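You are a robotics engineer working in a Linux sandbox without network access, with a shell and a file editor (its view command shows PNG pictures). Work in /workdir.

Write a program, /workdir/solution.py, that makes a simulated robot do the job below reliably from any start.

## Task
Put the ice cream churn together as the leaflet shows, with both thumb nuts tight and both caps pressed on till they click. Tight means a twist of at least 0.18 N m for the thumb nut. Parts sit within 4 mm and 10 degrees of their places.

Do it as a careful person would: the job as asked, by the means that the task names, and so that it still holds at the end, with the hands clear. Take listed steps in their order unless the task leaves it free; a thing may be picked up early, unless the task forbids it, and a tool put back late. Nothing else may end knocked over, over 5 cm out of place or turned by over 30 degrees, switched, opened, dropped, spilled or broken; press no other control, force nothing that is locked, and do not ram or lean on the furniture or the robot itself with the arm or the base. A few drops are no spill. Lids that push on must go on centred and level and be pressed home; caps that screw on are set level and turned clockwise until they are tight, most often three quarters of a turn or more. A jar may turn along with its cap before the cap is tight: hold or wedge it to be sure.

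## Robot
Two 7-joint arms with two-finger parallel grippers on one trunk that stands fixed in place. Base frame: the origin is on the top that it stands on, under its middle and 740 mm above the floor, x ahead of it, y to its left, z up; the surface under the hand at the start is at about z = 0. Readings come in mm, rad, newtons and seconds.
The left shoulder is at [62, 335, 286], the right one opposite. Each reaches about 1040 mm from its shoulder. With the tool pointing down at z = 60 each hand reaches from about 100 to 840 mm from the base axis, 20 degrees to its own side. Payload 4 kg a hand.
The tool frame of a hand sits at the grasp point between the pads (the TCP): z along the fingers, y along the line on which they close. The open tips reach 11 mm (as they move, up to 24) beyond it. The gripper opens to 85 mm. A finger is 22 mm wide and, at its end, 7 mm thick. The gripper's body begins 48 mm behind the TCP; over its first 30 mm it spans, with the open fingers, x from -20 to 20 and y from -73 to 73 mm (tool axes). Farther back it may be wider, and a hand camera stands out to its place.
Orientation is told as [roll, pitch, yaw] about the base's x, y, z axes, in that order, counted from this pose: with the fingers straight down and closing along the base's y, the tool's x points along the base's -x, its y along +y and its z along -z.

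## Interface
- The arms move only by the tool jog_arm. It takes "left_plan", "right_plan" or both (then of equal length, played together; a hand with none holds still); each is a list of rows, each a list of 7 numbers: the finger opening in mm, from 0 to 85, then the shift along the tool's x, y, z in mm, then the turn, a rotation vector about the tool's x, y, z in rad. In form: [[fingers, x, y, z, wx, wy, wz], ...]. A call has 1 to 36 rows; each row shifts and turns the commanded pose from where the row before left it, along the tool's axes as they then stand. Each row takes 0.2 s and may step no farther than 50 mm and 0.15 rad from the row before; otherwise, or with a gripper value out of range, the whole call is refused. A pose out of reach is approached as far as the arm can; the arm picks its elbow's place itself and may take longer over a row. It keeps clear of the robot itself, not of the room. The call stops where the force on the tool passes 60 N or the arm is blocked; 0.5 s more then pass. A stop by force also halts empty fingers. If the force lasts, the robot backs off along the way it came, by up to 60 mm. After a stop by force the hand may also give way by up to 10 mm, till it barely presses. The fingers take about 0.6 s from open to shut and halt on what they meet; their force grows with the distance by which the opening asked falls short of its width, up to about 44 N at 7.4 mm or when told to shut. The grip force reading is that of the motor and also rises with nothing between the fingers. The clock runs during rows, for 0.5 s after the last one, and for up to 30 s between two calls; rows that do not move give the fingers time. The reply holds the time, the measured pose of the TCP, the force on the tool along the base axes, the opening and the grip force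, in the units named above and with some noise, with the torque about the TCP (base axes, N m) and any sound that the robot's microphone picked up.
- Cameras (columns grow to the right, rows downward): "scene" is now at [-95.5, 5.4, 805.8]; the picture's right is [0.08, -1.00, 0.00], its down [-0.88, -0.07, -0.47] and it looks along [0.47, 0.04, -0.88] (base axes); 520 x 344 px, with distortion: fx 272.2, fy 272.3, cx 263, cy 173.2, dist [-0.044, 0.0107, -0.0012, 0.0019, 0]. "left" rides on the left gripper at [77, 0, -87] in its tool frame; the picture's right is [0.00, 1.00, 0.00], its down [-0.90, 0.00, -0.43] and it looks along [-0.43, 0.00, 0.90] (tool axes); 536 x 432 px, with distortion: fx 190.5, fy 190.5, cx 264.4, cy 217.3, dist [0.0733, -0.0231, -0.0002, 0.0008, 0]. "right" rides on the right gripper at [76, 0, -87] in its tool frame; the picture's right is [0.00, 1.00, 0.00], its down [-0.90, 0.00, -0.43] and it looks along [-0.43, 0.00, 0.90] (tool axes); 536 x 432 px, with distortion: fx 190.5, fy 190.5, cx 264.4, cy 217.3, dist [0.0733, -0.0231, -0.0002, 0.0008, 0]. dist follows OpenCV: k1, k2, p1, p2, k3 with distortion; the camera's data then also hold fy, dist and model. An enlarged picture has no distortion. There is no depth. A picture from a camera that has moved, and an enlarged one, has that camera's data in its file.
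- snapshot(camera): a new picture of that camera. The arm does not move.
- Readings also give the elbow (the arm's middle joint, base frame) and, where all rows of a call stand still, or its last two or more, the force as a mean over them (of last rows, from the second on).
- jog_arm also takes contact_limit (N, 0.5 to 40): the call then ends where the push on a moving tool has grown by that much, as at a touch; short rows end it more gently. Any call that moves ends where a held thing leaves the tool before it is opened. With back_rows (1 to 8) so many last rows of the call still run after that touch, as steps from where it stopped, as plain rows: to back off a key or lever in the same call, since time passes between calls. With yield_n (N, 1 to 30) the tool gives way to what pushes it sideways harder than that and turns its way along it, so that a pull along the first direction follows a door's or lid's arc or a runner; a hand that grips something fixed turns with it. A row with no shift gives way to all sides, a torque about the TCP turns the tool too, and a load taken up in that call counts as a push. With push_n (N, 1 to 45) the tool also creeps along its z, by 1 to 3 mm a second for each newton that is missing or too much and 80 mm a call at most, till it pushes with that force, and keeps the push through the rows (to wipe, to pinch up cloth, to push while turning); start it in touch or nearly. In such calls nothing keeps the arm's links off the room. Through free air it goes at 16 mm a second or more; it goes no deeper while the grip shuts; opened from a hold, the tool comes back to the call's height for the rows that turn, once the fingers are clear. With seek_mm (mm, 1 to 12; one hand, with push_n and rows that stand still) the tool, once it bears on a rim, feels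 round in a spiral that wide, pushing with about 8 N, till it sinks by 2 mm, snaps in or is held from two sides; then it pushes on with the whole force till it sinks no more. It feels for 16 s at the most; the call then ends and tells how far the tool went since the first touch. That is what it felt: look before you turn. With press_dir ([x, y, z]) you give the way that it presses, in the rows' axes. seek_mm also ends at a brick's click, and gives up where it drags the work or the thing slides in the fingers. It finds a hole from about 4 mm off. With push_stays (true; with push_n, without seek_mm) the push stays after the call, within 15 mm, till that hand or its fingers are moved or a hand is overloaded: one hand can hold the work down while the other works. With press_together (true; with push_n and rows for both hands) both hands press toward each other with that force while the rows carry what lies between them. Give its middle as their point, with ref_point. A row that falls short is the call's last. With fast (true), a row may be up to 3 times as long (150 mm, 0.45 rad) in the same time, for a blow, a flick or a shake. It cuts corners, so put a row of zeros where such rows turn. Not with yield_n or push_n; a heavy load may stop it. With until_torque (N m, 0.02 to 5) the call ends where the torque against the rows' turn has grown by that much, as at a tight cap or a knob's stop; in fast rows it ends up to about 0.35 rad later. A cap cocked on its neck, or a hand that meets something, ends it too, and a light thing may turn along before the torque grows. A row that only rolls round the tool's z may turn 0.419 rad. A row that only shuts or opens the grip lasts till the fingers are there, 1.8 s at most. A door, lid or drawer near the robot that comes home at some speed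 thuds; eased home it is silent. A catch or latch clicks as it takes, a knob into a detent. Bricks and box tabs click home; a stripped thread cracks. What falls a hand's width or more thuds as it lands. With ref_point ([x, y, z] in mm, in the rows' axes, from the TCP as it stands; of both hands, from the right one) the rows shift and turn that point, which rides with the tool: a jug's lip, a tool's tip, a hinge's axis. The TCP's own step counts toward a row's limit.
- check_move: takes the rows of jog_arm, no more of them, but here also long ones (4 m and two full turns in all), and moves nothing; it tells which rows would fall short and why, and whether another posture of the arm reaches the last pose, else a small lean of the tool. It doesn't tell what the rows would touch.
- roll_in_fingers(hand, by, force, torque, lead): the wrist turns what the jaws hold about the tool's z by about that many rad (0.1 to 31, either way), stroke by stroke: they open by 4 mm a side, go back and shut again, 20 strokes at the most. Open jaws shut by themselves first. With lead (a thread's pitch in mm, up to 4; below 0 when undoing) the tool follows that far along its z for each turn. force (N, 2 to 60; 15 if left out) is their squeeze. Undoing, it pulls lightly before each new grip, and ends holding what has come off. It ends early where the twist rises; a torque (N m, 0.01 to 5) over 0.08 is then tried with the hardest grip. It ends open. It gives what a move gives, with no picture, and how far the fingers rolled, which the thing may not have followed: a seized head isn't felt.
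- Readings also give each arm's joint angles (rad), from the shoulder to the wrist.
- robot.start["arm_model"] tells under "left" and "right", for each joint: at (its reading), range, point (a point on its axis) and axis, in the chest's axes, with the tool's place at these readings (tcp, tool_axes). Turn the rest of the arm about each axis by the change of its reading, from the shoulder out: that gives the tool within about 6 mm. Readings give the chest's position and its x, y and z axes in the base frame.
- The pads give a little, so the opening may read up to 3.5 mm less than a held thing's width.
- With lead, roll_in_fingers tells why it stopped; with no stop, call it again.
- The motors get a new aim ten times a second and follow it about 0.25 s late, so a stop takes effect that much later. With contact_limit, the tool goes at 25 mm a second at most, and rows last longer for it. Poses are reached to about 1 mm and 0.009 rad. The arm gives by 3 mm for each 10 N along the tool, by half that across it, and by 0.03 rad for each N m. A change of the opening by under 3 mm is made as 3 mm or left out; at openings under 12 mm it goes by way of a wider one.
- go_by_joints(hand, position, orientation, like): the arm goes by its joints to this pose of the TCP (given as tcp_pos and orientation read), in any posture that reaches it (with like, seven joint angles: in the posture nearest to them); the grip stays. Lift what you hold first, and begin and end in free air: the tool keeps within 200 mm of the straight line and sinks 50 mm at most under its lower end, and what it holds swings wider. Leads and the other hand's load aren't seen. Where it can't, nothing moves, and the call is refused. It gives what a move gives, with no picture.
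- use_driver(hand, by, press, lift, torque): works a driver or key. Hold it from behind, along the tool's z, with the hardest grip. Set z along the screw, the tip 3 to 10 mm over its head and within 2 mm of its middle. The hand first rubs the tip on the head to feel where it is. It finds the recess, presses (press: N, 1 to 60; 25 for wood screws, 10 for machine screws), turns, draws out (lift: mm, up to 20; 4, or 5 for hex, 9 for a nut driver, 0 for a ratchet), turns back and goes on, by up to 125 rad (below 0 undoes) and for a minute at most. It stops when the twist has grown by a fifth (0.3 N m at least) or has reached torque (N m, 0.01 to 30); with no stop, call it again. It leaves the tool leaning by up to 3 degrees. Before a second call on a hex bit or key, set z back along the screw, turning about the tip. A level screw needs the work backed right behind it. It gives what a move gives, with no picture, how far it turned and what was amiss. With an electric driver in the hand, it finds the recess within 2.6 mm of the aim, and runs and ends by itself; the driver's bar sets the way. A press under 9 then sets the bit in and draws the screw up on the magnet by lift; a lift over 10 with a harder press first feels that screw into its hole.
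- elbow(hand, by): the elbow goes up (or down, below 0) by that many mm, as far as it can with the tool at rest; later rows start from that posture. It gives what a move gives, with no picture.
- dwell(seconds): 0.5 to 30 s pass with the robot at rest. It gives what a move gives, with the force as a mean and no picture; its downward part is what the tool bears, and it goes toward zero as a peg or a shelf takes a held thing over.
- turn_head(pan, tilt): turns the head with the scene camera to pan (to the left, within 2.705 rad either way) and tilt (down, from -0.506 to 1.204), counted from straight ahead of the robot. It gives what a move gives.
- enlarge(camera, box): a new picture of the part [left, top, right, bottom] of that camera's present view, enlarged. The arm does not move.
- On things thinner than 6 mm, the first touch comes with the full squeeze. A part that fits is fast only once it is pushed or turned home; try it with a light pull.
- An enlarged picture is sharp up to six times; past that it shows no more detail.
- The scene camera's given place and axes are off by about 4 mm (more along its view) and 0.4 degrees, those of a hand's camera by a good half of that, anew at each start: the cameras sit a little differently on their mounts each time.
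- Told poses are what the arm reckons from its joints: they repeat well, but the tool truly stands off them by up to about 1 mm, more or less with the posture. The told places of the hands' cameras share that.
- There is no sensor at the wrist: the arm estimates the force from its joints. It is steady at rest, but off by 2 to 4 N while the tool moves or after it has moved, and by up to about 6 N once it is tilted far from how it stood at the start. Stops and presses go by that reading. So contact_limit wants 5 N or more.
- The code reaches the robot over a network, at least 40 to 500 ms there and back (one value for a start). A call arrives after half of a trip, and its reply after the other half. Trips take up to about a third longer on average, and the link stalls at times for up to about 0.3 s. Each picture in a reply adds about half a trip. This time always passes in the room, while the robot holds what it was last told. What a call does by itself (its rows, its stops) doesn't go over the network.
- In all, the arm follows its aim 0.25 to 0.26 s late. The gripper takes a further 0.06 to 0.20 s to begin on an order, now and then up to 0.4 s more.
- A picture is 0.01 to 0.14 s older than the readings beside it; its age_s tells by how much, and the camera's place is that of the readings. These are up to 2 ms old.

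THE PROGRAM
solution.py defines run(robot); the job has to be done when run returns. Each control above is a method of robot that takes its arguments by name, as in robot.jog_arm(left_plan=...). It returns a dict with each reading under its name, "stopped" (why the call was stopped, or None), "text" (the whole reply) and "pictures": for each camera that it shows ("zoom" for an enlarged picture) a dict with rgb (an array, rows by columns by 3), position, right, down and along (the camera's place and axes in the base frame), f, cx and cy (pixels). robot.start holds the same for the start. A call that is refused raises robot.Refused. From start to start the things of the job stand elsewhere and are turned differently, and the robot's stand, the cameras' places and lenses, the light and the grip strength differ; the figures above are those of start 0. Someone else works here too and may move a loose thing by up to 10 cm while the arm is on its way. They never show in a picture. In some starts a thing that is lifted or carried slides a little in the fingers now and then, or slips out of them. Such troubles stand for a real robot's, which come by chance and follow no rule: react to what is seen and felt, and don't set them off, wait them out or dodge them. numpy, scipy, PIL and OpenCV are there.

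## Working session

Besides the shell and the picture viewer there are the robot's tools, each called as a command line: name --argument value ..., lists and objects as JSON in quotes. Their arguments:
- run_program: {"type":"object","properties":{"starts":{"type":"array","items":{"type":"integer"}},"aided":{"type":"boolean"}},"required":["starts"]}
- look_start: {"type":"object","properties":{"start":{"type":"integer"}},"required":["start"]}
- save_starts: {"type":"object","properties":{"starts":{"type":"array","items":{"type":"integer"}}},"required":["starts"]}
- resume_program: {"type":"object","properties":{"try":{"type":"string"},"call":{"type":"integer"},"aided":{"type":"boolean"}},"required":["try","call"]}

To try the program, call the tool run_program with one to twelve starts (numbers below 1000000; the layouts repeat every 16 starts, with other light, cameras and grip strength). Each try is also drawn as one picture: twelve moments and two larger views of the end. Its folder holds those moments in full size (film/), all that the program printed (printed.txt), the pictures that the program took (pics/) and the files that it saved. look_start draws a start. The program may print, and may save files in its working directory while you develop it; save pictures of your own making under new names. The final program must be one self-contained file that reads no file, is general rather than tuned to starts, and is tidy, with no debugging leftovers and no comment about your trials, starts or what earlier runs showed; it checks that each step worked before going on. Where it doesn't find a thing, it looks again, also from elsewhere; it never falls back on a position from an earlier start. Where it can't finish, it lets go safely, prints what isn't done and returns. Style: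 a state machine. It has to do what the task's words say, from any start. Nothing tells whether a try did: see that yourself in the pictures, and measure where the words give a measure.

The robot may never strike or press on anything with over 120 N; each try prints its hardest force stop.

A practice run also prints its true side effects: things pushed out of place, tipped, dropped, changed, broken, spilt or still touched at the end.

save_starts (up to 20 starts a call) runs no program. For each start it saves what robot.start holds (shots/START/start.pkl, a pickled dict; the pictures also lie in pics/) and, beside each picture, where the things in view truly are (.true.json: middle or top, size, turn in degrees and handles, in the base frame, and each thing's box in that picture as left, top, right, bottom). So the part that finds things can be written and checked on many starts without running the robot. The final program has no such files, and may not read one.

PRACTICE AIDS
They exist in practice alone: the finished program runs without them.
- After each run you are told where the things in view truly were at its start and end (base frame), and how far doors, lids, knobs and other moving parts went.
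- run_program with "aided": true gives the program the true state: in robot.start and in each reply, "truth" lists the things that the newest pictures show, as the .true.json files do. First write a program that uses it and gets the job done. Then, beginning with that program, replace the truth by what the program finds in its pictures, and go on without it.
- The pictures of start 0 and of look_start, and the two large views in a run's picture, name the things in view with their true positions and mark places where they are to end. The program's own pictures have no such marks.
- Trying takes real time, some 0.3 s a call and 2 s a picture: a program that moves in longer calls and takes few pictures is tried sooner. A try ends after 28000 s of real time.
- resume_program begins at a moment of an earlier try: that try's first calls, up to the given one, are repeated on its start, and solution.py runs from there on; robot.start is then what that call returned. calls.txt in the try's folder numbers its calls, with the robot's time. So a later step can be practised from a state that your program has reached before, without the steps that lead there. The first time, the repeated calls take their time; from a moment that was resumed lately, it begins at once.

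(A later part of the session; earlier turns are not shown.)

```bash
cd /workdir; cat src/c_fit.py src/d_parts.py
```

```text
# ---------------------------------------------------------------------------------- pictures

class View:
    """A picture with its camera's pose. For a hand's camera, `tool` is the pose of that hand."""

    def __init__(self, picture, tool=None, gap=None, mount=None):
        self.rgb = picture["rgb"]
        self.focal = np.array([picture["f"], picture.get("fy", picture["f"])])
        self.centre = np.array([picture["cx"], picture["cy"]])
        self.distortion = picture.get("dist")
        self.picture = picture
        if tool is None:
            axes = np.c_[picture["right"], picture["down"], picture["along"]]
            self.camera = pose(picture["position"], Rotation.from_matrix(axes).as_rotvec())
        else:
            self.camera = tool @ mount
        self.tool, self.gap = tool, gap
        self.blurred = {}

    def pixels(self, points):
        """Where points, given in the camera's frame, lie in the picture."""
        depth = np.maximum(points[..., 2], 1e-3)
        x, y = points[..., 0] / depth, points[..., 1] / depth
        if self.distortion is not None:
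            k1, k2, p1, p2, k3 = self.distortion
            r2 = np.minimum(x * x + y * y, 3.2)
            scale = 1 + r2 * (k1 + r2 * (k2 + r2 * k3))
            x, y = (x * scale + 2 * p1 * x * y + p2 * (r2 + 2 * x * x),
                    y * scale + p1 * (r2 + 2 * y * y) + 2 * p2 * x * y)
        return np.stack([x, y], -1) * self.focal + self.centre

    def project(self, points):
        return self.pixels(apply(inverse(self.camera), points))

    def covers(self, pixels, border=2):
        height, width = self.rgb.shape[:2]
        return ((pixels[..., 0] > border) & (pixels[..., 0] < width - 1 - border)
                & (pixels[..., 1] > border) & (pixels[..., 1] < height - 1 - border))

    def frame_round(self, points, margin):
        """A box of the picture's own proportions that holds the points and a margin in mm round them."""
        points, size = apply(inverse(self.camera), points), np.array(self.rgb.shape[1::-1], float)
        pixels, margin = self.pixels(points), margin * self.focal[0] / max(points[:, 2].min(), 50)
        low, high = np.clip([pixels.min(0) - margin, pixels.max(0) + margin], 0, size)
        extent = size * np.clip(((high - low) / size).max(), 1 / 6, 1)
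        corner = np.clip((low + high - extent) / 2, 0, size - extent)
        return [int(value) for value in (*corner, *(corner + extent))]

    def colours(self, pixels, blur):
        """Lab colours at the pixels, in the picture blurred by so many pixels."""
        blur = round(blur, 1)
        if blur not in self.blurred:
            lab = cv2.cvtColor(self.rgb.astype(np.float32) / 255, cv2.COLOR_RGB2LAB)
            self.blurred[blur] = cv2.GaussianBlur(lab, (0, 0), blur)
        return sample(self.blurred[blur], pixels)


def sample(image, pixels):
    flat = pixels.reshape(-1, 2).astype(np.float32)
    grid = np.zeros(((len(flat) // 1024 + 1) * 1024, 2), np.float32)
    grid[:len(flat)] = flat
    values = cv2.remap(image, grid.reshape(-1, 1024, 2), None, cv2.INTER_LINEAR,
                       borderMode=cv2.BORDER_REPLICATE)
    values = values.reshape(len(grid), -1)[:len(flat)]
    return values.reshape(*pixels.shape[:-1], values.shape[1])


class Edges:
    """The edges of a shape that one view should show, with their normals in its picture."""

    def __init__(self, shape, place, view, screens=(), camera=None, margin=0.6):
        camera = view.camera if camera is None else camera
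        back = inverse(place)
        screens = [(other, back @ where) for other, where in screens]
        if view.tool is not None:
            screens.append((gripper_shape(view.gap), back @ view.tool))
        points, tangents = shape.outline(apply(back, camera[:3, 3]), screens, margin)
        into_camera = inverse(camera) @ place
        pixels = view.pixels(apply(into_camera, points))
        along = view.pixels(apply(into_camera, points + 0.1 * tangents)) - pixels
        length = np.linalg.norm(along, axis=1)
        self.scale = view.focal[0] / max(np.median(apply(into_camera, points)[:, 2]), 1) if len(points) else 1.0
        keep = view.covers(pixels, 4) & (length > 0.02 * self.scale)
        self.view, self.points, self.pixels = view, points[keep], pixels[keep]
        self.along = along[keep] / length[keep, None]
        self.normals = self.along[:, ::-1] * (1, -1)

    def blur_at(self, place, mark, radius):
        """How many mm a mark on the shape can shift unnoticed, going by the edges near it."""
        close = np.linalg.norm(self.points - mark, axis=1) < radius
        points = apply(place, self.points[close])
        rates = np.array([((self.view.project(points + way) - self.pixels[close]) * self.normals[close]).sum(1)
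                          for way in np.eye(3)[:2]])
        return 1 / np.sqrt(np.linalg.eigvalsh(rates @ rates.T)[0] + 0.01)

    def support(self, pixels, blur):
        """How well the picture shows these edges at each of several placings, from 0 to 1."""
        def contrast(way):
            step = way * max(1.0, blur)
            return np.linalg.norm(self.view.colours(pixels + step, blur)
                                  - self.view.colours(pixels - step, blur), axis=-1)
        across = np.maximum(contrast(self.normals) - contrast(self.along), 0)
        return (across / (across + 5)).sum(-1)

    def offsets(self, reach):
        """For each point, how many pixels away the nearest clear edge lies, and how clear it is."""
        steps = np.arange(-np.ceil(reach) - 2, np.ceil(reach) + 2.1, 0.5)
        across = self.pixels[:, None] + steps[None, :, None] * self.normals[:, None]
        profile = sum(self.view.colours(across + k * self.along[:, None], 0.9) for k in (-1.5, 0, 1.5)) / 3
        slope = np.linalg.norm(profile[:, 4:] - profile[:, :-4], axis=-1)
        before, middle, after = slope[:, :-2], slope[:, 1:-1], slope[:, 2:]
        clarity = middle ** 2 / (middle ** 2 + 9)
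        steps = steps[3:-3]
        merit = (middle >= before) * (middle > after) * clarity * np.exp(-0.5 * (steps / (0.7 * reach)) ** 2)
        rows, best = np.arange(len(merit)), merit.argmax(1)
        before, middle, after = before[rows, best], middle[rows, best], after[rows, best]
        fine = 0.25 * (before - after) / np.minimum(before - 2 * middle + after, -1e-6)
        return steps[best] + np.clip(fine, -0.3, 0.3), clarity[rows, best] * (merit[rows, best] > 0)


def adjust(shape, views, model, spread, screens=(), reaches=(5, 3.5, 2.5, 2, 1.5, 1.5), start=None):
    """Fit the parameters of model(parameters, view) -> (place, camera) to the edges in the views.

    `spread` is the likely size of each parameter. Returns them and the share of edges confirmed,
    taken in the direction in which it is least.
    """
    spread = np.asarray(spread, float)
    values = np.zeros(len(spread)) if start is None else np.array(start, float)
    share = 0.0
    for reach in reaches:
        matrix, vector = np.diag(spread ** -2), -values / spread ** 2
        confirmed, expected = np.zeros((2, 2)), 3 * np.eye(2)
        for view in views:
            place, camera = model(values, view)
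            edges = Edges(shape, place, view, screens, camera)
            if len(edges.points) < 6:
                continue
            offsets, clarity = edges.offsets(reach)
            rates = []
            for nudge in np.diag(spread * 1e-2):
                place, camera = model(values + nudge, view)
                moved = view.pixels(apply(inverse(camera) @ place, edges.points))
                rates.append(((moved - edges.pixels) * edges.normals).sum(1) / nudge.sum())
            rates = np.array(rates).T
            weights = 0.5 * clarity / (1 + (offsets / (0.5 * reach)) ** 2)
            matrix = matrix + rates.T @ (rates * weights[:, None])
            vector = vector + rates.T @ (weights * offsets)
            confirmed += edges.normals.T * (clarity * (np.abs(offsets) < 1.2)) @ edges.normals
            expected += edges.normals.T @ edges.normals
        values = values + np.linalg.solve(matrix, vector)
        share = np.linalg.eigvals(np.linalg.solve(expected, confirmed)).real.min()
    return values, share


def scan(shape, views, place, candidates, step, screens=()):
    """How well the views show the shape at each of many poses that lie `step` mm apart around `place`."""
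    total = np.zeros(len(candidates))
    for view in views:
        edges = Edges(shape, place, view, screens)
        if len(edges.points) < 6:
            continue
        blur = float(np.clip(0.5 * step * edges.scale, 0.9, 6))
        for first in range(0, len(candidates), 500):
            into_camera = inverse(view.camera) @ candidates[first:first + 500]
            points = edges.points @ into_camera[:, :3, :3].transpose(0, 2, 1) + into_camera[:, None, :3, 3]
            total[first:first + 500] += edges.support(view.pixels(points), blur) - 0.25 * len(edges.points)
    return total


def spaced(extent, step):
    return np.arange(-int(extent / step), int(extent / step) + 1) * step


def spread_out(places, extent, step):
    """Each of the poses, shifted over a level square."""
    shifts = np.zeros((len(spaced(extent, step)) ** 2, 4, 4))
    shifts[:, :2, 3] = np.stack(np.meshgrid(spaced(extent, step), spaced(extent, step)), -1).reshape(-1, 2)
    return (np.asarray(places)[:, None] + shifts).reshape(-1, 4, 4)


def peaks(places, scores, count, distance):
    """The indices of the best poses that lie at least so far apart."""
    scores, picked = scores.copy(), []
    while len(picked) < count and scores.max(initial=-np.inf) > -np.inf:
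        picked.append(scores.argmax())
        scores[np.linalg.norm(places[:, :3, 3] - places[picked[-1], :3, 3], axis=1) < distance] = -np.inf
    return picked


def level_search(shape, views, foot, lie, extent, swing=0.0, screens=(), count=4, cells=14):
    """The likeliest feet of a shape within `extent` mm and `swing` rad of one, keeping its height."""
    size = np.sqrt((apply(lie, np.concatenate(shape.points))[:, :2] ** 2).sum(1).mean())
    step = max(extent / cells, 0.4)
    feet = spread_out([foot @ upright(0, 0, 0, yaw) for yaw in spaced(swing, step / size)], extent, step)
    feet = feet[peaks(feet, scan(shape, views, foot @ lie, feet @ lie, step, screens), count, 2 * step)]
    if step <= 0.4:
        return list(feet)
    return [level_search(shape, views, foot, lie, 1.6 * step, min(swing, 1.6 * step / size), screens, 1, 4)[0]
            for foot in feet]


def clearest(fits):
    """Of (pose, share) pairs, the one with the greatest share."""
    return max(fits, key=lambda fit: fit[1])


def nudged(place, values, pivot):
    """A pose shifted along and turned about the axes of the frame `pivot`."""
    return pivot @ pose(values[:3], values[3:]) @ inverse(pivot) @ place


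def settle_on_edges(shape, views, place, spread, screens=(), pivot=None):
    """Refine a pose. `spread` tells how far it may shift along and turn about the pivot's axes."""
    pivot = place if pivot is None else pivot
    values, share = adjust(shape, views, lambda values, view: (nudged(place, values, pivot), view.camera),
                           spread, screens)
    return nudged(place, values, pivot), share


def slide_search(shape, view, place, pivot, swing, twist, screens, extent=10, step=1.25, count=4):
    """The likeliest poses of a shape that may have slid between pads that close along the pivot's y.

    It may also have turned about that axis by up to `swing`, and about the pivot's z by up to `twist`.
    """
    turns = np.array([nudged(place, (0, 0, 0, 0, pitch, yaw), pivot)
                      for pitch in spaced(swing, step / 32) for yaw in spaced(twist, step / 64)])
    shifts = np.array([pose(pivot[:3, :3] @ (x, 0, z)) - np.eye(4) for x, z in product(spaced(extent, step), repeat=2)])
    places = (turns[:, None] + shifts).reshape(-1, 4, 4)
    places = places[peaks(places, scan(shape, [view], place, places, step, screens), count, 3 * step)]
    if count == 1:
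        return list(places)
    return [slide_search(shape, view, place, pivot, 0.12, twist / 4, screens, 2, 0.5, 1)[0] for place in places]


# ---------------------------------------------------------------------------------- parts

ROUND = np.pi / 12
TALL, LEAFLET_TOP, MAST = 2000.0, 265.0, (-10.0, 0.0)
LEAST_LEAN, MOST_LEAN = -0.88, 1.06

# Colours against the table's: the logs of brightness, red / green and blue / green, and how much
# the brightness counts.
RED, BLUE, BRASS = (-0.25, 0.65, 0.18, 0.15), (-0.2, -0.53, 0.69, 0.15), (-0.1, 0.0, -0.42, 0.08)
STEEL, WHITE, BLACK = (0.2, -0.23, 0.26, 0.04), (0.48, -0.2, 0.23, 0.15), (-0.6, -0.22, 0.26, 0.2)
WALNUT, BEECH = (-0.43, 0.19, -0.18, 0.2), (0.33, -0.1, 0.04, 0.2)


class Hold:
    """A way to pinch a part: the tool's pose in the part's frame, how wide the part is there, how
    far it reaches up between the fingers, and the middle of the pinch in the tool's frame."""

    def __init__(self, tool, width, depth, middle):
        self.tool, self.width, self.depth, self.middle = tool, width, depth, middle
        self.opening = max(width + 12.0, 22.0)


class Pinch:
    """A spot (x, y) of a resting part where the fingers can take it from above, `width` apart, with their
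    tips `tips` above the table and `depth` below the top. The hand's camera is then on one of the `sides`."""

    def __init__(self, width, tips, depth, x=0, y=0, sides=(0,), effort=0):
        self.width, self.tips, self.depth, self.x, self.y = width, tips, depth, x, y
        self.sides, self.effort = sides, effort

    def holds(self, rest, lean):
        tip = fingertip(self.width)
        point = np.array([self.x, self.y, self.tips + 11 * abs(np.sin(lean))])
        tools = [tool_pose(point + 7 * np.clip(lean / 0.3, -1, 1) * heading(side), side, lean) for side in self.sides]
        return [Hold(inverse(rest.lie) @ backed_off(tool, tip), self.width, self.depth, UP * (tip - self.depth / 2))
                for tool in tools]


class Rest:
    """One way in which a part lies still.

    `lie` is the part's pose in a level frame under it, its foot. It looks the same when the foot
    turns by `period`. To right it, fingers that close along the foot's y take it `width` apart at
    one of the `pivots`. `spares` are pinches that only serve to put it elsewhere.
    """

    def __init__(self, lie, period, width=0, pivots=(), spares=(), tips_into=None):
        self.lie, self.period, self.width, self.pivots = lie, period, width, pivots
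        self.spares, self.tips_into = spares, tips_into

    def turns(self, foot):
        """The part's poses on this foot that cannot be told apart."""
        return [turned @ self.lie for turned in turns_of(foot, self.period)]

    def foot_of(self, place):
        return place @ inverse(self.lie)


def on_side(height, middle, width, pivots, spin=0.0, period=2 * np.pi, length=None, spares=()):
    """The rest of a part that is spun about its axis and then laid down with its top toward +x."""
    lie = pose(UP * height, (0, np.pi / 2, 0)) @ upright(0, 0, 0, spin) @ pose(np.negative(middle))
    by_the_ends = [Pinch(length, 0.5, 2 * height, sides=(np.pi / 2, -np.pi / 2))] if length else []
    return [Rest(lie, period, width, pivots, [*by_the_ends, *spares])]


def on_side_or_head(radius, height, pivot):
    side, = on_side(radius, UP * height / 2, 2 * radius, [UP * pivot], length=height)
    return [side, Rest(pose(UP * height, (0, np.pi, 0)), ROUND, 2 * radius, [UP * pivot], tips_into=side)]


class Kind:
    """What is known beforehand about one sort of thing.

    `shape` holds its sharp edges, `rough` also those that only serve to tell it from afar.
    `discs` (x, y, radius, top) cover its bulk. It looks the same after a turn by `period`.
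    `pinches` take it to its seat while it stands, `spares` elsewhere. `toppled` are its other rests.
    """

    def __init__(self, name, shape, colour, discs, period, pinches=(), toppled=(), spares=(), rough=None):
        self.name, self.shape, self.rough, self.colour = name, shape, rough or shape, colour
        self.discs, self.pinches = np.array(discs, float), pinches
        self.standing = Rest(np.eye(4), period, spares=spares)
        self.rests = [self.standing, *toppled]
        self.height = self.discs[:, 3].max()
        rims = np.array([(x, y, top) + radius * heading(angle) for x, y, radius, top in self.discs
                         for angle in np.arange(12) * np.pi / 6])
        self.corners = np.concatenate([rims, rims * (1, 1, 0), self.discs[:, :3] * (1, 1, 0)])
        self.compact = np.ptp(self.corners, axis=0).max() < 30

    def standing_holds(self, pinch, lean):
        """The holds of a pinch on the standing part that keep the hand off its taller bits."""
        taller = self.discs[self.discs[:, 3] > pinch.tips + pinch.depth + 2]
        return [hold for hold in pinch.holds(self.standing, lean)
                if clearance(apply(hold.tool, gripper_hull(hold.opening)), taller) > 3]

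    def righting_holds(self, source, target):
        for pivot, side, lean in product(source.pivots, (0, np.pi), np.arange(-5, 7) * np.pi / 18):
            tool = inverse(source.lie) @ tool_pose(apply(source.lie, pivot), side, lean)
            last_lean = facing_and_lean(target.lie @ tool)[1]
            if LEAST_LEAN < last_lean < MOST_LEAN:
                yield 3 * (lean ** 2 + last_lean ** 2), deepest_hold(tool, source, target)

    @lru_cache(maxsize=None)
    def holds(self, source, target):
        """(effort, hold) of the holds that take the part from one rest to another or, with None, to its seat."""
        if source is self.standing:
            leans = LEANS[:1] if target is None and self in (CAN, SCRAPER, NUT) else LEANS
            holds = [(pinch.effort + 10 * abs(lean), hold) for lean, pinch in product(leans, self.pinches)
                     for hold in self.standing_holds(pinch, lean)]
        else:
            holds = list(self.righting_holds(source, target or self.standing))
        if target is source:
            holds += [(4 + pinch.effort + 10 * abs(lean) + abs(pinch.x) / 20, hold)
                      for lean, pinch in product(LEANS, source.spares) for hold in pinch.holds(source, lean)]
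        return sorted(holds, key=lambda hold: hold[0])


def deepest_hold(tool, source, target):
    """The hold whose pads best cover the tool's point while their corners stay above the table."""
    def merit(tip):
        corners = apply(tool, [tip + (11, 0, 0), tip - (11, 0, 0)])
        drop = max(0.0, 0.5 - apply(target.lie, corners)[:, 2].min())
        if apply(source.lie, corners)[:, 2].min() < 0.5 or drop > 5:
            return -np.inf
        return min(tip[2], 11 - abs(tip[0])) + 0.1 * tip[2] - 0.4 * drop

    tip = max((np.array([x, 0, z]) for x in np.arange(-9, 9.1, 1) for z in np.arange(-3, 13, 0.5)), key=merit)
    middle = UP * fingertip(source.width) - tip
    return Hold(tool @ pose(-middle), source.width, tip[2] + max(22, 1.2 * (source.lie @ tool)[2, 3]), middle)


def leaflet_point(x, z):
    return x, z / 1.8 - 96, z


LEANS = (0.0, 0.2, -0.2, 0.4, -0.4, 0.6, -0.6)
LEAFLET = Kind("leaflet", None, WHITE, [(x, y, 8.5, min(LEAFLET_TOP, 1.8 * (y + 106)))
                                        for x in np.linspace(-204, 204, 35) for y in np.linspace(-90, 90, 16)],
               2 * np.pi)
RACK = Kind("rack", rack_shape(), BEECH, [(x, y, 12, RACK_TOP) for x in np.linspace(-41, 201, 17) for y in (-20, 0, 20)]
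            + [(*place[:2, 3], 4, 68) for place in RACK_PLACES[1:]], 2 * np.pi)
TUB = Kind("tub", ears_shape(), RED, [(0, 0, 89, TUB_RIM)] + [
    disc for x in (-100, 100) for disc in ((x, 0, 19, EAR_TOP), (x, 0, 5, STUD_TOP))], np.pi, rough=tub_shape())
CAN = Kind("cream can", can_shape(), STEEL, [(0, 0, 50, 106)], ROUND, [Pinch(4, 82, 24, y=y) for y in (-48, 48)],
           on_side(50, (0, 0, 53), 4, [(0, -48, 96), (0, 48, 96)]))
DASHER = Kind("dasher", dasher_shape(), STEEL, [(0, 0, 5, SHAFT_TOP)] + [
    disc for x in (-1, 1) for disc in ((x * 32, 0, 6, 80), (x * 37, 0, 9, 34), (x * 18, 0, 9, 34))],
    np.pi, [Pinch(5, 140, 26)], on_side(5.6, (0, 0, 70), 10, [(0, 0, 126)], np.pi / 2, spares=[
        Pinch(10, 0.5, 10, x, y, (0, np.pi), abs(y) / 16) for x, y in ((-60, 0), (-12, 0), (25, 0), (-8, 32), (-8, -32))]))
SCRAPER = Kind("scraper", scraper_shape(), BEECH, [(-5, 0, 8, 57), (5, 0, 8, 57)], np.pi,
               [Pinch(12, 42, 15, -3), Pinch(12, 42, 15, -3, sides=(np.pi,), effort=2)],
               on_side(6, (0, 0, 28.5), 22, [(0, 0, 38)], np.pi / 2, np.pi, 57)
               + on_side(11, (0, 0, 28.5), 12, [(0, 0, 38)], 0, np.pi, 57), [Pinch(22, 35, 22, sides=(np.pi / 2,))])
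LID = Kind("lid", lid_shape(), STEEL, [(0, 0, 52, 10), (0, 0, 15, 25)], ROUND, [Pinch(30, 12.5, 12.5)])
BRIDGE = Kind("bridge", bridge_shape(), RED, [(x, 0, 21.5 - 0.08 * abs(x), 10) for x in np.linspace(-99, 99, 13)],
              np.pi, [Pinch(42, 0.3, 9.7)], spares=[Pinch(43 - abs(x) / 6, 0.3, 9.7, x) for x in (-75, -40, 40, 75)])
COLLAR = Kind("collar", collar_shape(), WHITE, [(0, 0, 13, 8)], ROUND, [Pinch(26, 0.2, 7.8)],
              on_side(13, (0, 0, 4), 26, [(0, 0, 6)], 0, np.pi, 8))
NUT = Kind("thumb nut", nut_shape(), BRASS, [(0, 0, 13, 16)], ROUND, [Pinch(26, 3, 13)], on_side_or_head(13, 16, 11))
CRANK = Kind("crank arm", crank_shape(), RED, [(x, 0, 13 - x / 22, CRANK_TOP) for x in (0, 17, 33, 50, 66)]
             + [(PIN_OFFSET, 0, 4, PIN_TOP)], 2 * np.pi, [Pinch(25, 1.5, 13.5, x, 0, (0, np.pi)) for x in (4, 19, 34)],
             on_side(11.5, (33, 0, 15), 8, [(PIN_OFFSET, 0, 46)], 1.525)
             + on_side(11.5, (33, 0, 15), 8, [(PIN_OFFSET, 0, 46)], -1.525),
             [Pinch(8, 42, 32, PIN_OFFSET, 0, np.arange(12) * np.pi / 6)])
SHAFT_CAP = Kind("shaft cap", shaft_cap_shape(), BLACK, [(0, 0, 11, 18)], ROUND, [Pinch(22, 0.5, 17.5)],
                 on_side_or_head(11, 17.5, 7.5))
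GRIP = Kind("crank grip", grip_shape(), WALNUT, [(0, 0, 14, 50)], ROUND, [Pinch(28, 14, 36)],
            on_side(14, (0, 0, 25), 28, [(0, 0, 25)], 0, np.pi, 50))
GRIP_CAP = Kind("grip cap", grip_cap_shape(), BLUE, [(0, 0, 8, 16)], ROUND, [Pinch(16, 0.4, 15.6)],
                on_side_or_head(8, 15.5, 6))
RACKED = (DASHER, SCRAPER, SCRAPER)


class Part:
    """One thing on the table, where it was last seen and how it lay. `upset` says that it has been
    dropped or put down, so that it may have toppled."""

    def __init__(self, kind, place, rest=None):
        self.kind, self.place, self.rest = kind, place, rest or kind.standing
        self.fitted, self.held, self.upset = kind is TUB, False, False

    def corners(self):
        return apply(self.place, self.kind.corners)

    def turn_like(self, place):
        """Of the poses that cannot be told apart, take the one that is turned most like this one."""
        self.place = min(self.rest.turns(self.rest.foot_of(self.place)), key=lambda turn: angle_between(turn, place))

    def sits_as(self, place):
        """Whether a pose is no higher than this part's and turned like it."""
        turn = wrap(yaw_of(place) - yaw_of(self.place), self.rest.period)
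        return place[2, 3] < self.place[2, 3] + 3.5 and abs(turn) <= ROUND / 2

    def discs(self):
        discs = self.kind.discs
        if self.rest is self.kind.standing:
            tops = apply(self.place, discs[:, [0, 1, 3]])
            return np.c_[tops[:, :2], discs[:, 2], tops[:, 2]]
        middles = np.array([(*apply(self.place, (x, y, z)), radius) for x, y, radius, top in discs
                            for z in np.linspace(0, top, int(top / radius) + 2)])
        return np.c_[middles[:, [0, 1, 3]], middles[:, 2] + middles[:, 3] * np.sin(lean_of(self.place))]


def turns_of(place, period):
    return [place @ upright(0, 0, 0, yaw) for yaw in np.arange(0, 2 * np.pi - 1e-6, period)]


def between_pads(in_hand, hold):
    """A part's pose in the tool's frame, once the closing fingers have centred and squared it."""
    centred = inverse(hold.tool)
    centred[[0, 2], 3] = in_hand[[0, 2], 3]
    return centred


def near(discs, points, within):
    """Those discs that may lie within so many mm of the points."""
    low, high = points[:, :2].min(0), points[:, :2].max(0)
    return discs[np.linalg.norm(discs[:, :2] - np.clip(discs[:, :2], low, high), axis=1) < discs[:, 2] + within]


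def level_gaps(points, discs):
    return np.hypot(points[:, :1] - discs[:, 0], points[:, 1:2] - discs[:, 1]) - discs[:, 2]


def clearance(points, discs):
    """How far the points stay beside or above the discs, up to 60 mm."""
    discs = near(discs, points, 60)
    return np.maximum(level_gaps(points, discs), points[:, 2:] - discs[:, 3]).min(initial=60)


def headroom(points, discs, beside):
    """How far the points stay above the table and above those discs that they come near."""
    discs = near(discs, points, beside)
    close = level_gaps(points, discs) < np.where(discs[:, 3] < TALL, beside, 0)
    return (points[:, 2] - np.where(close, discs[:, 3], 0.0).max(1, initial=0)).min()
```

```bash
cd /workdir; cat src/e_find.py src/g_plan.py
```

```text
# ---------------------------------------------------------------------------------- finding things

BEHIND, NEARBY = -220.0, 300.0


def tints(rgb):
    """The logs of brightness, red / green and blue / green."""
    logs = np.log(rgb.astype(np.float32) + 8)
    return np.stack([logs.mean(-1), logs[..., 0] - logs[..., 1], logs[..., 2] - logs[..., 1]], -1)


def wood_tint(view, points):
    """The tint of the table's wood, from points of which most lie on it."""
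    pixels = view.project(points)
    found = tints(sample(view.rgb, pixels[view.covers(pixels)]))
    return np.median(found[found[:, 1] >= np.median(found[:, 1])], axis=0) if len(found) else np.zeros(3)


def level_grid(half_x, half_y, step):
    x, y = np.meshgrid(spaced(half_x, step), spaced(half_y, step))
    return np.c_[x.ravel(), y.ravel(), np.zeros(x.size)]


class Table:
    """The outline of the table's top, from pictures taken above the robot's stand."""

    def __init__(self, views):
        points, step = level_grid(1300, 1300, 8), 8
        wooden = np.zeros(len(points), bool)
        for view in views:
            pixels = view.project(points)
            tint = tints(sample(cv2.blur(view.rgb, (3, 3)), pixels)) - wood_tint(view, level_grid(250, 250, 10))
            wooden |= view.covers(pixels) & (tint[:, 1] > -0.16) & (tint[:, 2] < 0.06)
        side = int(np.sqrt(len(points)))
        solid = cv2.morphologyEx(wooden.reshape(side, side).astype(np.uint8), cv2.MORPH_OPEN, np.ones((3, 3)))
        _, labels, sizes, _ = cv2.connectedComponentsWithStats(solid)
        points = points[labels.ravel() == 1 + sizes[1:, cv2.CC_STAT_AREA].argmax()]
        points = points + np.random.default_rng(0).uniform(-step / 2, step / 2, points.shape) * (1, 1, 0)
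        bins = spaced(1900, step)

        def profiles(yaw):
            return [np.histogram(points @ heading(yaw + turn), bins)[0] for turn in (0, np.pi / 2)]

        yaw = max(np.arange(0, np.pi / 2, 0.01),
                  key=lambda yaw: sum(((counts[2:] - counts[:-2]) ** 2).sum() for counts in profiles(yaw)))
        ends = np.array([bins[np.flatnonzero(counts > 0.3 * counts.max())[[0, -1]] + (0, 1)]
                         for counts in profiles(yaw)])
        self.frame, self.half = upright(0, 0, 0, yaw) @ pose((*ends.mean(1), 0)), np.ptp(ends, axis=1) / 2

    def grid(self, step, margin=0.0):
        """Points on the top, but not behind the robot, that lie at least `margin` mm from its edge."""
        points = apply(self.frame, level_grid(*(self.half - margin), step))
        return points[points[:, 0] > BEHIND]

    def inside(self, points):
        """How far from the edge the points lie over the top."""
        return (self.half - np.abs(apply(inverse(self.frame), points)[..., :2])).min(-1)


def pattern(kind, rest):
    """Points in the foot's frame at which a thing shows its colour, and points round it that do not."""
    if kind is LEAFLET:
        paper = [leaflet_point(x, z) for x in (-200, -102, 0, 102, 200) for z in (6, 45, 80, 120, 160, 200, 235)]
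        drawings = [leaflet_point(x, z) for x in (-152, -51, 51, 152) for z in (38, 112, 186)]
        table = [(x, -114, 0) for x in np.linspace(-200, 200, 12)]
        beside = [leaflet_point(x, z) for x in (-226, 226) for z in (0, 30, 60, 90)]
        return np.array(paper), np.array(drawings + table + beside)
    if kind is TUB:
        ears = np.array([(x, 0, 135) for x in (-100, 100)])
        return tuple(np.array([ear + size * heading(k * np.pi / 3) for ear in ears for k in range(6)])
                     for size in (8, 32))
    if kind is CAN and rest is CAN.standing:
        return tuple(np.array([UP * CAN.height + size * heading(k * ROUND) for k in range(24)]) for size in (40, 62))
    discs = kind.discs[kind.discs[:, 2] > 4]
    inside = apply(rest.lie, [(x, y, top * share) + 0.65 * radius * heading(np.pi * (k / 2 + share))
                              for x, y, radius, top in discs for share in (0.45, 0.7, 0.95) for k in range(4)])
    corners = apply(rest.lie, kind.corners)
    low = corners[corners[:, 2] <= inside[:, 2].max() + 10]
    margin = 5 + 0.25 * inside[:, 2].max()
    ring = cv2.convexHull(np.float32([point + margin * heading(k * np.pi / 4)[:2] for point in low[:, :2]
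                                      for k in range(8)]))[:, 0]
    ring = np.r_[ring, ring[:1]]
    length = np.r_[0, np.linalg.norm(np.diff(ring, axis=0), axis=1).cumsum()]
    along = np.linspace(0, length[-1], 20, endpoint=False)
    outside = np.c_[np.interp(along, length, ring[:, 0]), np.interp(along, length, ring[:, 1]),
                    np.full(20, inside[:, 2].mean())]
    return inside[np.linspace(0, len(inside) - 1, 24).astype(int)], outside


class Sight:
    """A whole picture of the table, in which things are told by their colours.

    `zoom(points, margin)` takes an enlarged picture with the same camera. With a `focus`, things
    are sought only near that point.
    """

    def __init__(self, view, zoom, table, robot_bodies, focus=None):
        self.view, self.zoom, self.table, self.focus = view, zoom, table, focus
        self.wood = wood_tint(view, table.grid(15, 40))
        self.tints = tints(cv2.GaussianBlur(view.rgb, (0, 0), 0.6)) - self.wood
        self.robot_mask = self.mask(robot_bodies)

    def mask(self, bodies):
        """A picture that is 0 where one of the convex bodies shows, and 1 elsewhere."""
        mask = np.ones(self.view.rgb.shape[:2], np.float32)
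        for points in bodies:
            points = apply(inverse(self.view.camera), points)
            pixels = self.view.pixels(points[points[:, 2] > 20]).clip(-3000, 3000)
            if len(pixels) > 2:
                cv2.fillConvexPoly(mask, cv2.convexHull(pixels.round().astype(np.int32)), 0)
        return mask

    def likeness(self, colour):
        """How far each pixel has gone from the table's colour to this one, from 0 to 1."""
        weights = np.float32([colour[3], 1, 1])
        tint, aim = self.tints * weights, np.float32(colour[:3]) * weights
        share = tint @ aim / (aim @ aim)
        aside = np.linalg.norm(tint - share[..., None] * aim, axis=-1)
        return share.clip(0, 1) * np.exp(-0.5 * (aside / (0.04 + 0.2 * np.linalg.norm(aim))) ** 2)

    def read(self, image, points):
        pixels = self.view.project(points)
        return sample(image, pixels)[..., 0] * self.view.covers(pixels)

    def scores(self, images, points, feet):
        """How well a pattern stands out on each of the feet, from -1 to 1."""
        means = [np.concatenate([self.read(image, marks @ some[:, :3, :3].transpose(0, 2, 1) + some[:, None, :3, 3])
                                 .mean(1) for some in np.array_split(feet, len(feet) // 5000 + 1)])
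                 for image, marks in zip(images, points)]
        return means[0] - 0.8 * means[1]

    def likely_feet(self, kind, rest, known, count):
        """(score, foot) of the places that look most like the thing and not like a known one."""
        alike, points = self.likeness(kind.colour), pattern(kind, rest)
        images = alike * self.robot_mask * self.mask(part.corners() for part in known), alike
        size = np.linalg.norm(points[0][:, :2], axis=1).max()
        step = float(np.clip(size / 8, 3, 6))
        grid, feet = self.table.grid(step, -20), []
        if self.focus is not None:
            grid = grid[np.linalg.norm(grid - self.focus, axis=1) < NEARBY]
        for yaw in np.arange(0, rest.period - 1e-6, max(2 * step / size, ROUND / 3)):
            probes = apply(upright(0, 0, 0, yaw), points[0][::6])
            kept = grid[self.read(images[0], grid[:, None] + probes).mean(1) > 0.25]
            feet.append(np.tile(upright(0, 0, 0, yaw), (len(kept), 1, 1)))
            feet[-1][:, :3, 3] = kept
        feet = np.concatenate(feet)
        scores = self.scores(images, points, feet) if len(feet) else np.zeros(0)
        return [(scores[k], feet[k]) for k in peaks(feet, scores, count, np.clip(size, 20, 100)) if scores[k] > 0.15]

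    def recognise(self, kind, rests, known, hints=()):
        """The part of this kind that shows clearest when enlarged, or None.

        `hints` are places where it may stand that its colour would not give away.
        """
        likely = [(1, kind.standing, foot) for foot in hints] + [
            (score, rest, foot) for rest in rests for score, foot in self.likely_feet(kind, rest, known, 3)]
        best, least_share, tried = None, 0.44 if kind in (TUB, RACK) else 0.5, []
        for _, rest, foot in sorted(likely, key=lambda found: -found[0]):
            part = Part(kind, foot @ rest.lie, rest)
            middle = self.view.project(part.corners().mean(0))
            if self.view.covers(middle) and not (kind.compact and any(apart(foot, other) < 12 for other in tried)):
                tried.append(foot)
                part, share = tell_rest(part, self.zoom(part.corners(), 20), rests if kind.compact else [rest])
                if share > least_share:
                    best, least_share = part, share
        return best


def tell_rest(part, view, rests, screens=()):
    """The part near this one, in one of the rests, that the view shows best, and the share of its edges that show."""
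    kind, foot, fits = part.kind, part.rest.foot_of(part.place), []
    middle = part.corners().mean(0)
    for rest in rests:
        size = np.linalg.norm(apply(rest.lie, kind.corners)[:, :2], axis=1).max()
        if rest is part.rest and not kind.compact:
            feet = turns_of(foot, np.pi if rest is not kind.standing and rest.period > np.pi else 2 * np.pi)
        else:
            offset = apply(rest.lie, kind.corners).mean(0)
            sight_line = middle - view.camera[:3, 3]
            centre = middle + sight_line * (foot[2, 3] + offset[2] - middle[2]) / sight_line[2]
            feet = [upright(*centre, yaw_of(foot) + yaw) @ pose(-offset)
                    for yaw in np.arange(0, rest.period - 0.01, 0.5)]
        for start in feet:
            place, share = fit_rest(kind.rough, rest, [view], start, np.clip(size / 2, 10, 24),
                                    np.clip(20 / size, 0.1, 0.3), screens, 3 if kind in (TUB, RACK) else 0.5)
            fits.append((Part(kind, at_height(place, (start @ rest.lie)[2, 3]), rest), share))
    return clearest(fits)


def find_leaflet(sights, table):
    """The leaflet's pose: where the pattern of its paper and drawings shows best."""
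    points = pattern(LEAFLET, LEAFLET.standing)
    likenesses = [(sight, sight.likeness(LEAFLET.colour)) for sight in sights]

    def best(feet, blur):
        scores = sum(sight.scores([cv2.GaussianBlur(alike * mask + (1 - mask) * 0.5, (0, 0), blur)] * 2, points, feet)
                     for sight, alike in likenesses for mask in [sight.robot_mask])
        return [(scores[k], feet[k]) for k in peaks(feet, scores, 4, 40)]

    feet = np.array([upright(*point, yaw) for point in table.grid(20, 70) for yaw in np.arange(0, 6.28, 0.1)])
    refined = [best(spread_out([foot @ upright(0, 0, 0, yaw) for yaw in spaced(0.12, 0.02)], 28, 4), 0.8)[0]
               for _, foot in best(feet, 2.5)]
    return max(refined, key=lambda found: found[0])[1]


def fit_rest(shape, rest, views, foot, extent, swing, screens=(), rise=0.1, sway=1e-4):
    """The pose near a foot that best explains the edges in the views, and the share of edges that show.

    It is sought within `extent` mm and `swing` rad, and may `rise` and `sway` by about so much.
    """
    swing = 0 if rest.period == ROUND else swing
    spread = (1, 1, rise, sway, sway, 0.03 if swing else 1e-4)
    return clearest(settle_on_edges(shape, views, found @ rest.lie, spread, screens, found)
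                    for found in level_search(shape, views, foot, rest.lie, extent, swing, screens))


class Bench:
    """What is known about the table and the things on it."""

    def __init__(self):
        self.table, self.parts = None, []
        self.fixtures = [(0, 0, 57, 110), (*MAST, 44, TALL)]

    def the(self, kind):
        return next(part for part in self.parts if part.kind is kind)

    def discs(self, left_out=None):
        return np.concatenate([self.fixtures] + [part.discs() for part in self.parts
                                                 if part is not left_out and not part.held])

    def discs_round(self, part, foot):
        """The discs that a hand must keep off where a part has this foot: not those of its support."""
        discs = self.discs(part)
        if foot[2, 3] < 5:
            return discs
        entered = level_gaps(foot[None, :3, 3], discs)[0] < -10
        return discs[(discs[:, 3] > foot[2, 3] + part.kind.pinches[0].tips + 3) & ~entered]

    def screens(self, part):
        """The fitted parts that may hide this one."""
        return [(other.kind.rough, other.place) for other in self.parts if other is not part and other.fitted]

    def shift_churn(self, before):
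        """Move the fitted parts along with the tub, which was at the pose `before`."""
        tub = self.the(TUB)
        tub.turn_like(before)
        for part in self.parts:
            if part.fitted and part is not tub:
                part.place = tub.place @ inverse(before) @ part.place

    def drop_risk(self, points):
        """How much of a way lies where a falling part would be lost: near the edge or over the tub."""
        over_tub = level_gaps(points, self.the(TUB).discs()[:1])[:, 0] < 15
        return (np.clip(1 - self.table.inside(points) / 80, 0, 2) + over_tub).sum()

    def free_spots(self, part, count):
        """Points well apart and with room all round to put the part down on, the best first."""
        points = self.table.grid(25, 80)
        room = level_gaps(points, self.discs(part)).min(1) - np.linalg.norm(part.kind.corners[:, :2], axis=1).max()
        feet = np.array([upright(*point) for point in points[room > 20]])
        merits = np.minimum(room[room > 20], 80) - np.linalg.norm(feet[:, :2, 3] - part.place[:2, 3], axis=1) / 6
        return feet[peaks(feet, merits, count, 70)]
# ---------------------------------------------------------------------------------- planning

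class Step:
    """One part to be fitted.

    It goes onto the point `mouth` of its support and sinks `depth` from there until it rests.
    Its seat is the same after a turn by `period`. `marks` are the points of the support that
    are looked at to find the mouth.
    """

    def __init__(self, kind, support, mouth, depth, period, marks=None):
        self.kind, self.support, self.mouth, self.depth = kind, support, np.array(mouth, float), depth
        self.period, self.marks = period, np.array(marks or [mouth], float)

    def seat(self, bench):
        """Where the part is to come to rest, with its x pointing away from the churn's middle."""
        support = bench.the(self.support)
        yaw = yaw_of((bench.the(TUB) if self.support is CAN else support).place) + np.pi * (self.mouth[0] < 0)
        return upright(*(apply(support.place, self.mouth) - self.askew(bench) - UP * self.depth), yaw)

    def askew(self, bench):
        """How far the mouth lies aside of the seat: the dasher may lean in its socket until the lid is on."""
        if self.kind not in (SCRAPER, LID):
            return np.zeros(3)
        place = bench.the(DASHER).place
        return apply(place, self.mouth) - apply(upright(*place[:3, 3], yaw_of(place)), self.mouth)


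STUDS = [(STUD_OFFSET, 0, STUD_TOP), (-STUD_OFFSET, 0, STUD_TOP)]
BLADES = [(BLADE_OFFSET, 0, BLADE_TOP), (-BLADE_OFFSET, 0, BLADE_TOP)]
TANG, PIN = (0, 0, SHAFT_TOP), (PIN_OFFSET, 0, PIN_TOP)
STEPS = [
    Step(CAN, TUB, (0, 0, 33), 33 - TUB_FLOOR, np.pi, STUDS),
    Step(DASHER, CAN, (0, 0, SOCKET_TOP), 23, np.pi),
    Step(SCRAPER, DASHER, BLADES[0], BLADE_TOP - BAR_TOP, 2 * np.pi),
    Step(SCRAPER, DASHER, BLADES[1], BLADE_TOP - BAR_TOP, 2 * np.pi),
    Step(LID, DASHER, TANG, 71, ROUND),
    Step(BRIDGE, TUB, (0, 0, STUD_TOP), STUD_TOP - EAR_TOP, np.pi, STUDS),
    Step(COLLAR, DASHER, TANG, 34, ROUND),
    Step(NUT, TUB, STUDS[0], 14 - THREAD_LENGTH, ROUND),
    Step(NUT, TUB, STUDS[1], 14 - THREAD_LENGTH, ROUND),
    Step(CRANK, DASHER, TANG, 26, np.pi),
    Step(SHAFT_CAP, DASHER, TANG, 10, ROUND),
    Step(GRIP, CRANK, PIN, PIN_TOP - CRANK_TOP, ROUND),
    Step(GRIP_CAP, CRANK, PIN, 9, ROUND),
]
AWKWARD = 16.0


class Plan:
    """One way to move a part: the hand, the hold, the part's pose when it is taken, and its goal.

    With a `rest`, the goal is a pose on the table. Without, it is a turn of the part's seat.
    """

    def __init__(self, effort=np.inf, hand=None, part=None, hold=None, start=None, goal=None, rest=None):
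        self.effort, self.hand, self.part, self.hold = effort, hand, part, hold
        self.start, self.goal, self.rest = start, goal, rest


def easiest(plans):
    return min(plans, key=lambda plan: plan.effort, default=Plan())


def hover(place, hold):
    """The tool's pose from which a part is measured before it is taken."""
    grasp = place @ hold.tool
    return backed_off(grasp, max(hold.depth + 38, 105 - grasp[2, 3]))


class Planner:
    """Finds the easiest way to bring one part nearer to the seat of a step."""

    def __init__(self, part, step, bench, hands, busy):
        self.part, self.kind, self.step, self.bench, self.hands, self.busy = part, part.kind, step, bench, hands, busy

    def plan(self):
        rest, foot = self.part.rest, self.part.rest.foot_of(self.part.place)
        if not self.goes_direct(rest):
            plan = self.to_table(self.next_rest(rest))
            return plan if plan.effort < np.inf else self.to_table(rest)
        plan = self.to_seat(rest, foot)
        if plan.effort > AWKWARD and rest is not DASHER.standing:
            plan = easiest([plan, self.to_table(rest)])
        return plan

    def goes_direct(self, rest):
        return rest is self.kind.standing or self.kind is DASHER

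    def next_rest(self, rest):
        return rest.tips_into or self.kind.standing

    def grasp(self, hand, hold, rest, foot):
        """(effort, place) of the easiest turn of the part on this foot for a hold."""
        hull, discs = gripper_hull(hold.opening), self.bench.discs_round(self.part, foot)
        return min(((hand.effort([place @ hold.tool, hover(place, hold)], hull, discs), place)
                    for place in rest.turns(foot)), key=lambda way: way[0])

    @lru_cache(maxsize=64)
    def fitting(self, hand, hold):
        """(effort, turn) of the easiest turn of the seat for a hold."""
        seat = self.step.seat(self.bench)
        hull, discs = gripper_hull(hold.opening), self.bench.discs_round(self.part, seat)
        lift = max(self.step.depth, TUB_RIM - seat[2, 3]) + 40
        return min(((hand.effort([seat @ turn @ hold.tool, raised(seat @ turn @ hold.tool, lift)], hull, discs), turn)
                    for turn in turns_of(np.eye(4), self.step.period)), key=lambda way: way[0])

    def ways(self, rest, foot, target, goal):
        """The easiest plan from a foot; goal(hand, hold) gives the effort and the goal that follow."""
        best = Plan()
        for (effort, hold), hand in product(self.kind.holds(rest, target), self.hands):
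            effort += 0.5 * (hand is not self.busy)
            if effort < best.effort:
                taking, start = self.grasp(hand, hold, rest, foot)
                if effort + taking < best.effort:
                    leaving, end = goal(hand, hold)
                    best = easiest([best, Plan(effort + taking + leaving, hand, self.part, hold, start, end)])
        return best

    def to_seat(self, rest, foot):
        return self.ways(rest, foot, None, self.fitting)

    def onward(self, rest, foot):
        """The effort of taking the part up again from a foot."""
        if self.goes_direct(rest):
            return self.to_seat(rest, foot).effort
        return self.ways(rest, foot, self.next_rest(rest), lambda hand, hold: (0, None)).effort

    def to_table(self, target):
        """The easiest way to put the part down in a rest, on a free spot from which it can go on."""
        feet = [spot @ upright(0, 0, 0, yaw) for spot in self.bench.free_spots(self.part, 12)
                for yaw in np.arange(0, target.period - 0.01, np.pi / 5)]
        spots = sorted(((self.onward(target, foot) + apart(foot, self.part.place) / 100, foot) for foot in feet),
                       key=lambda spot: spot[0])

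        def goal(hand, hold):
            best = np.inf, None
            for onward, foot in spots:
                if onward < best[0]:
                    leaving, place = self.grasp(hand, hold, target, foot)
                    best = min(best, (onward + leaving, place), key=lambda way: way[0])
            return best

        plan = self.ways(self.part.rest, self.part.rest.foot_of(self.part.place), target, goal)
        plan.rest = target
        return plan
```

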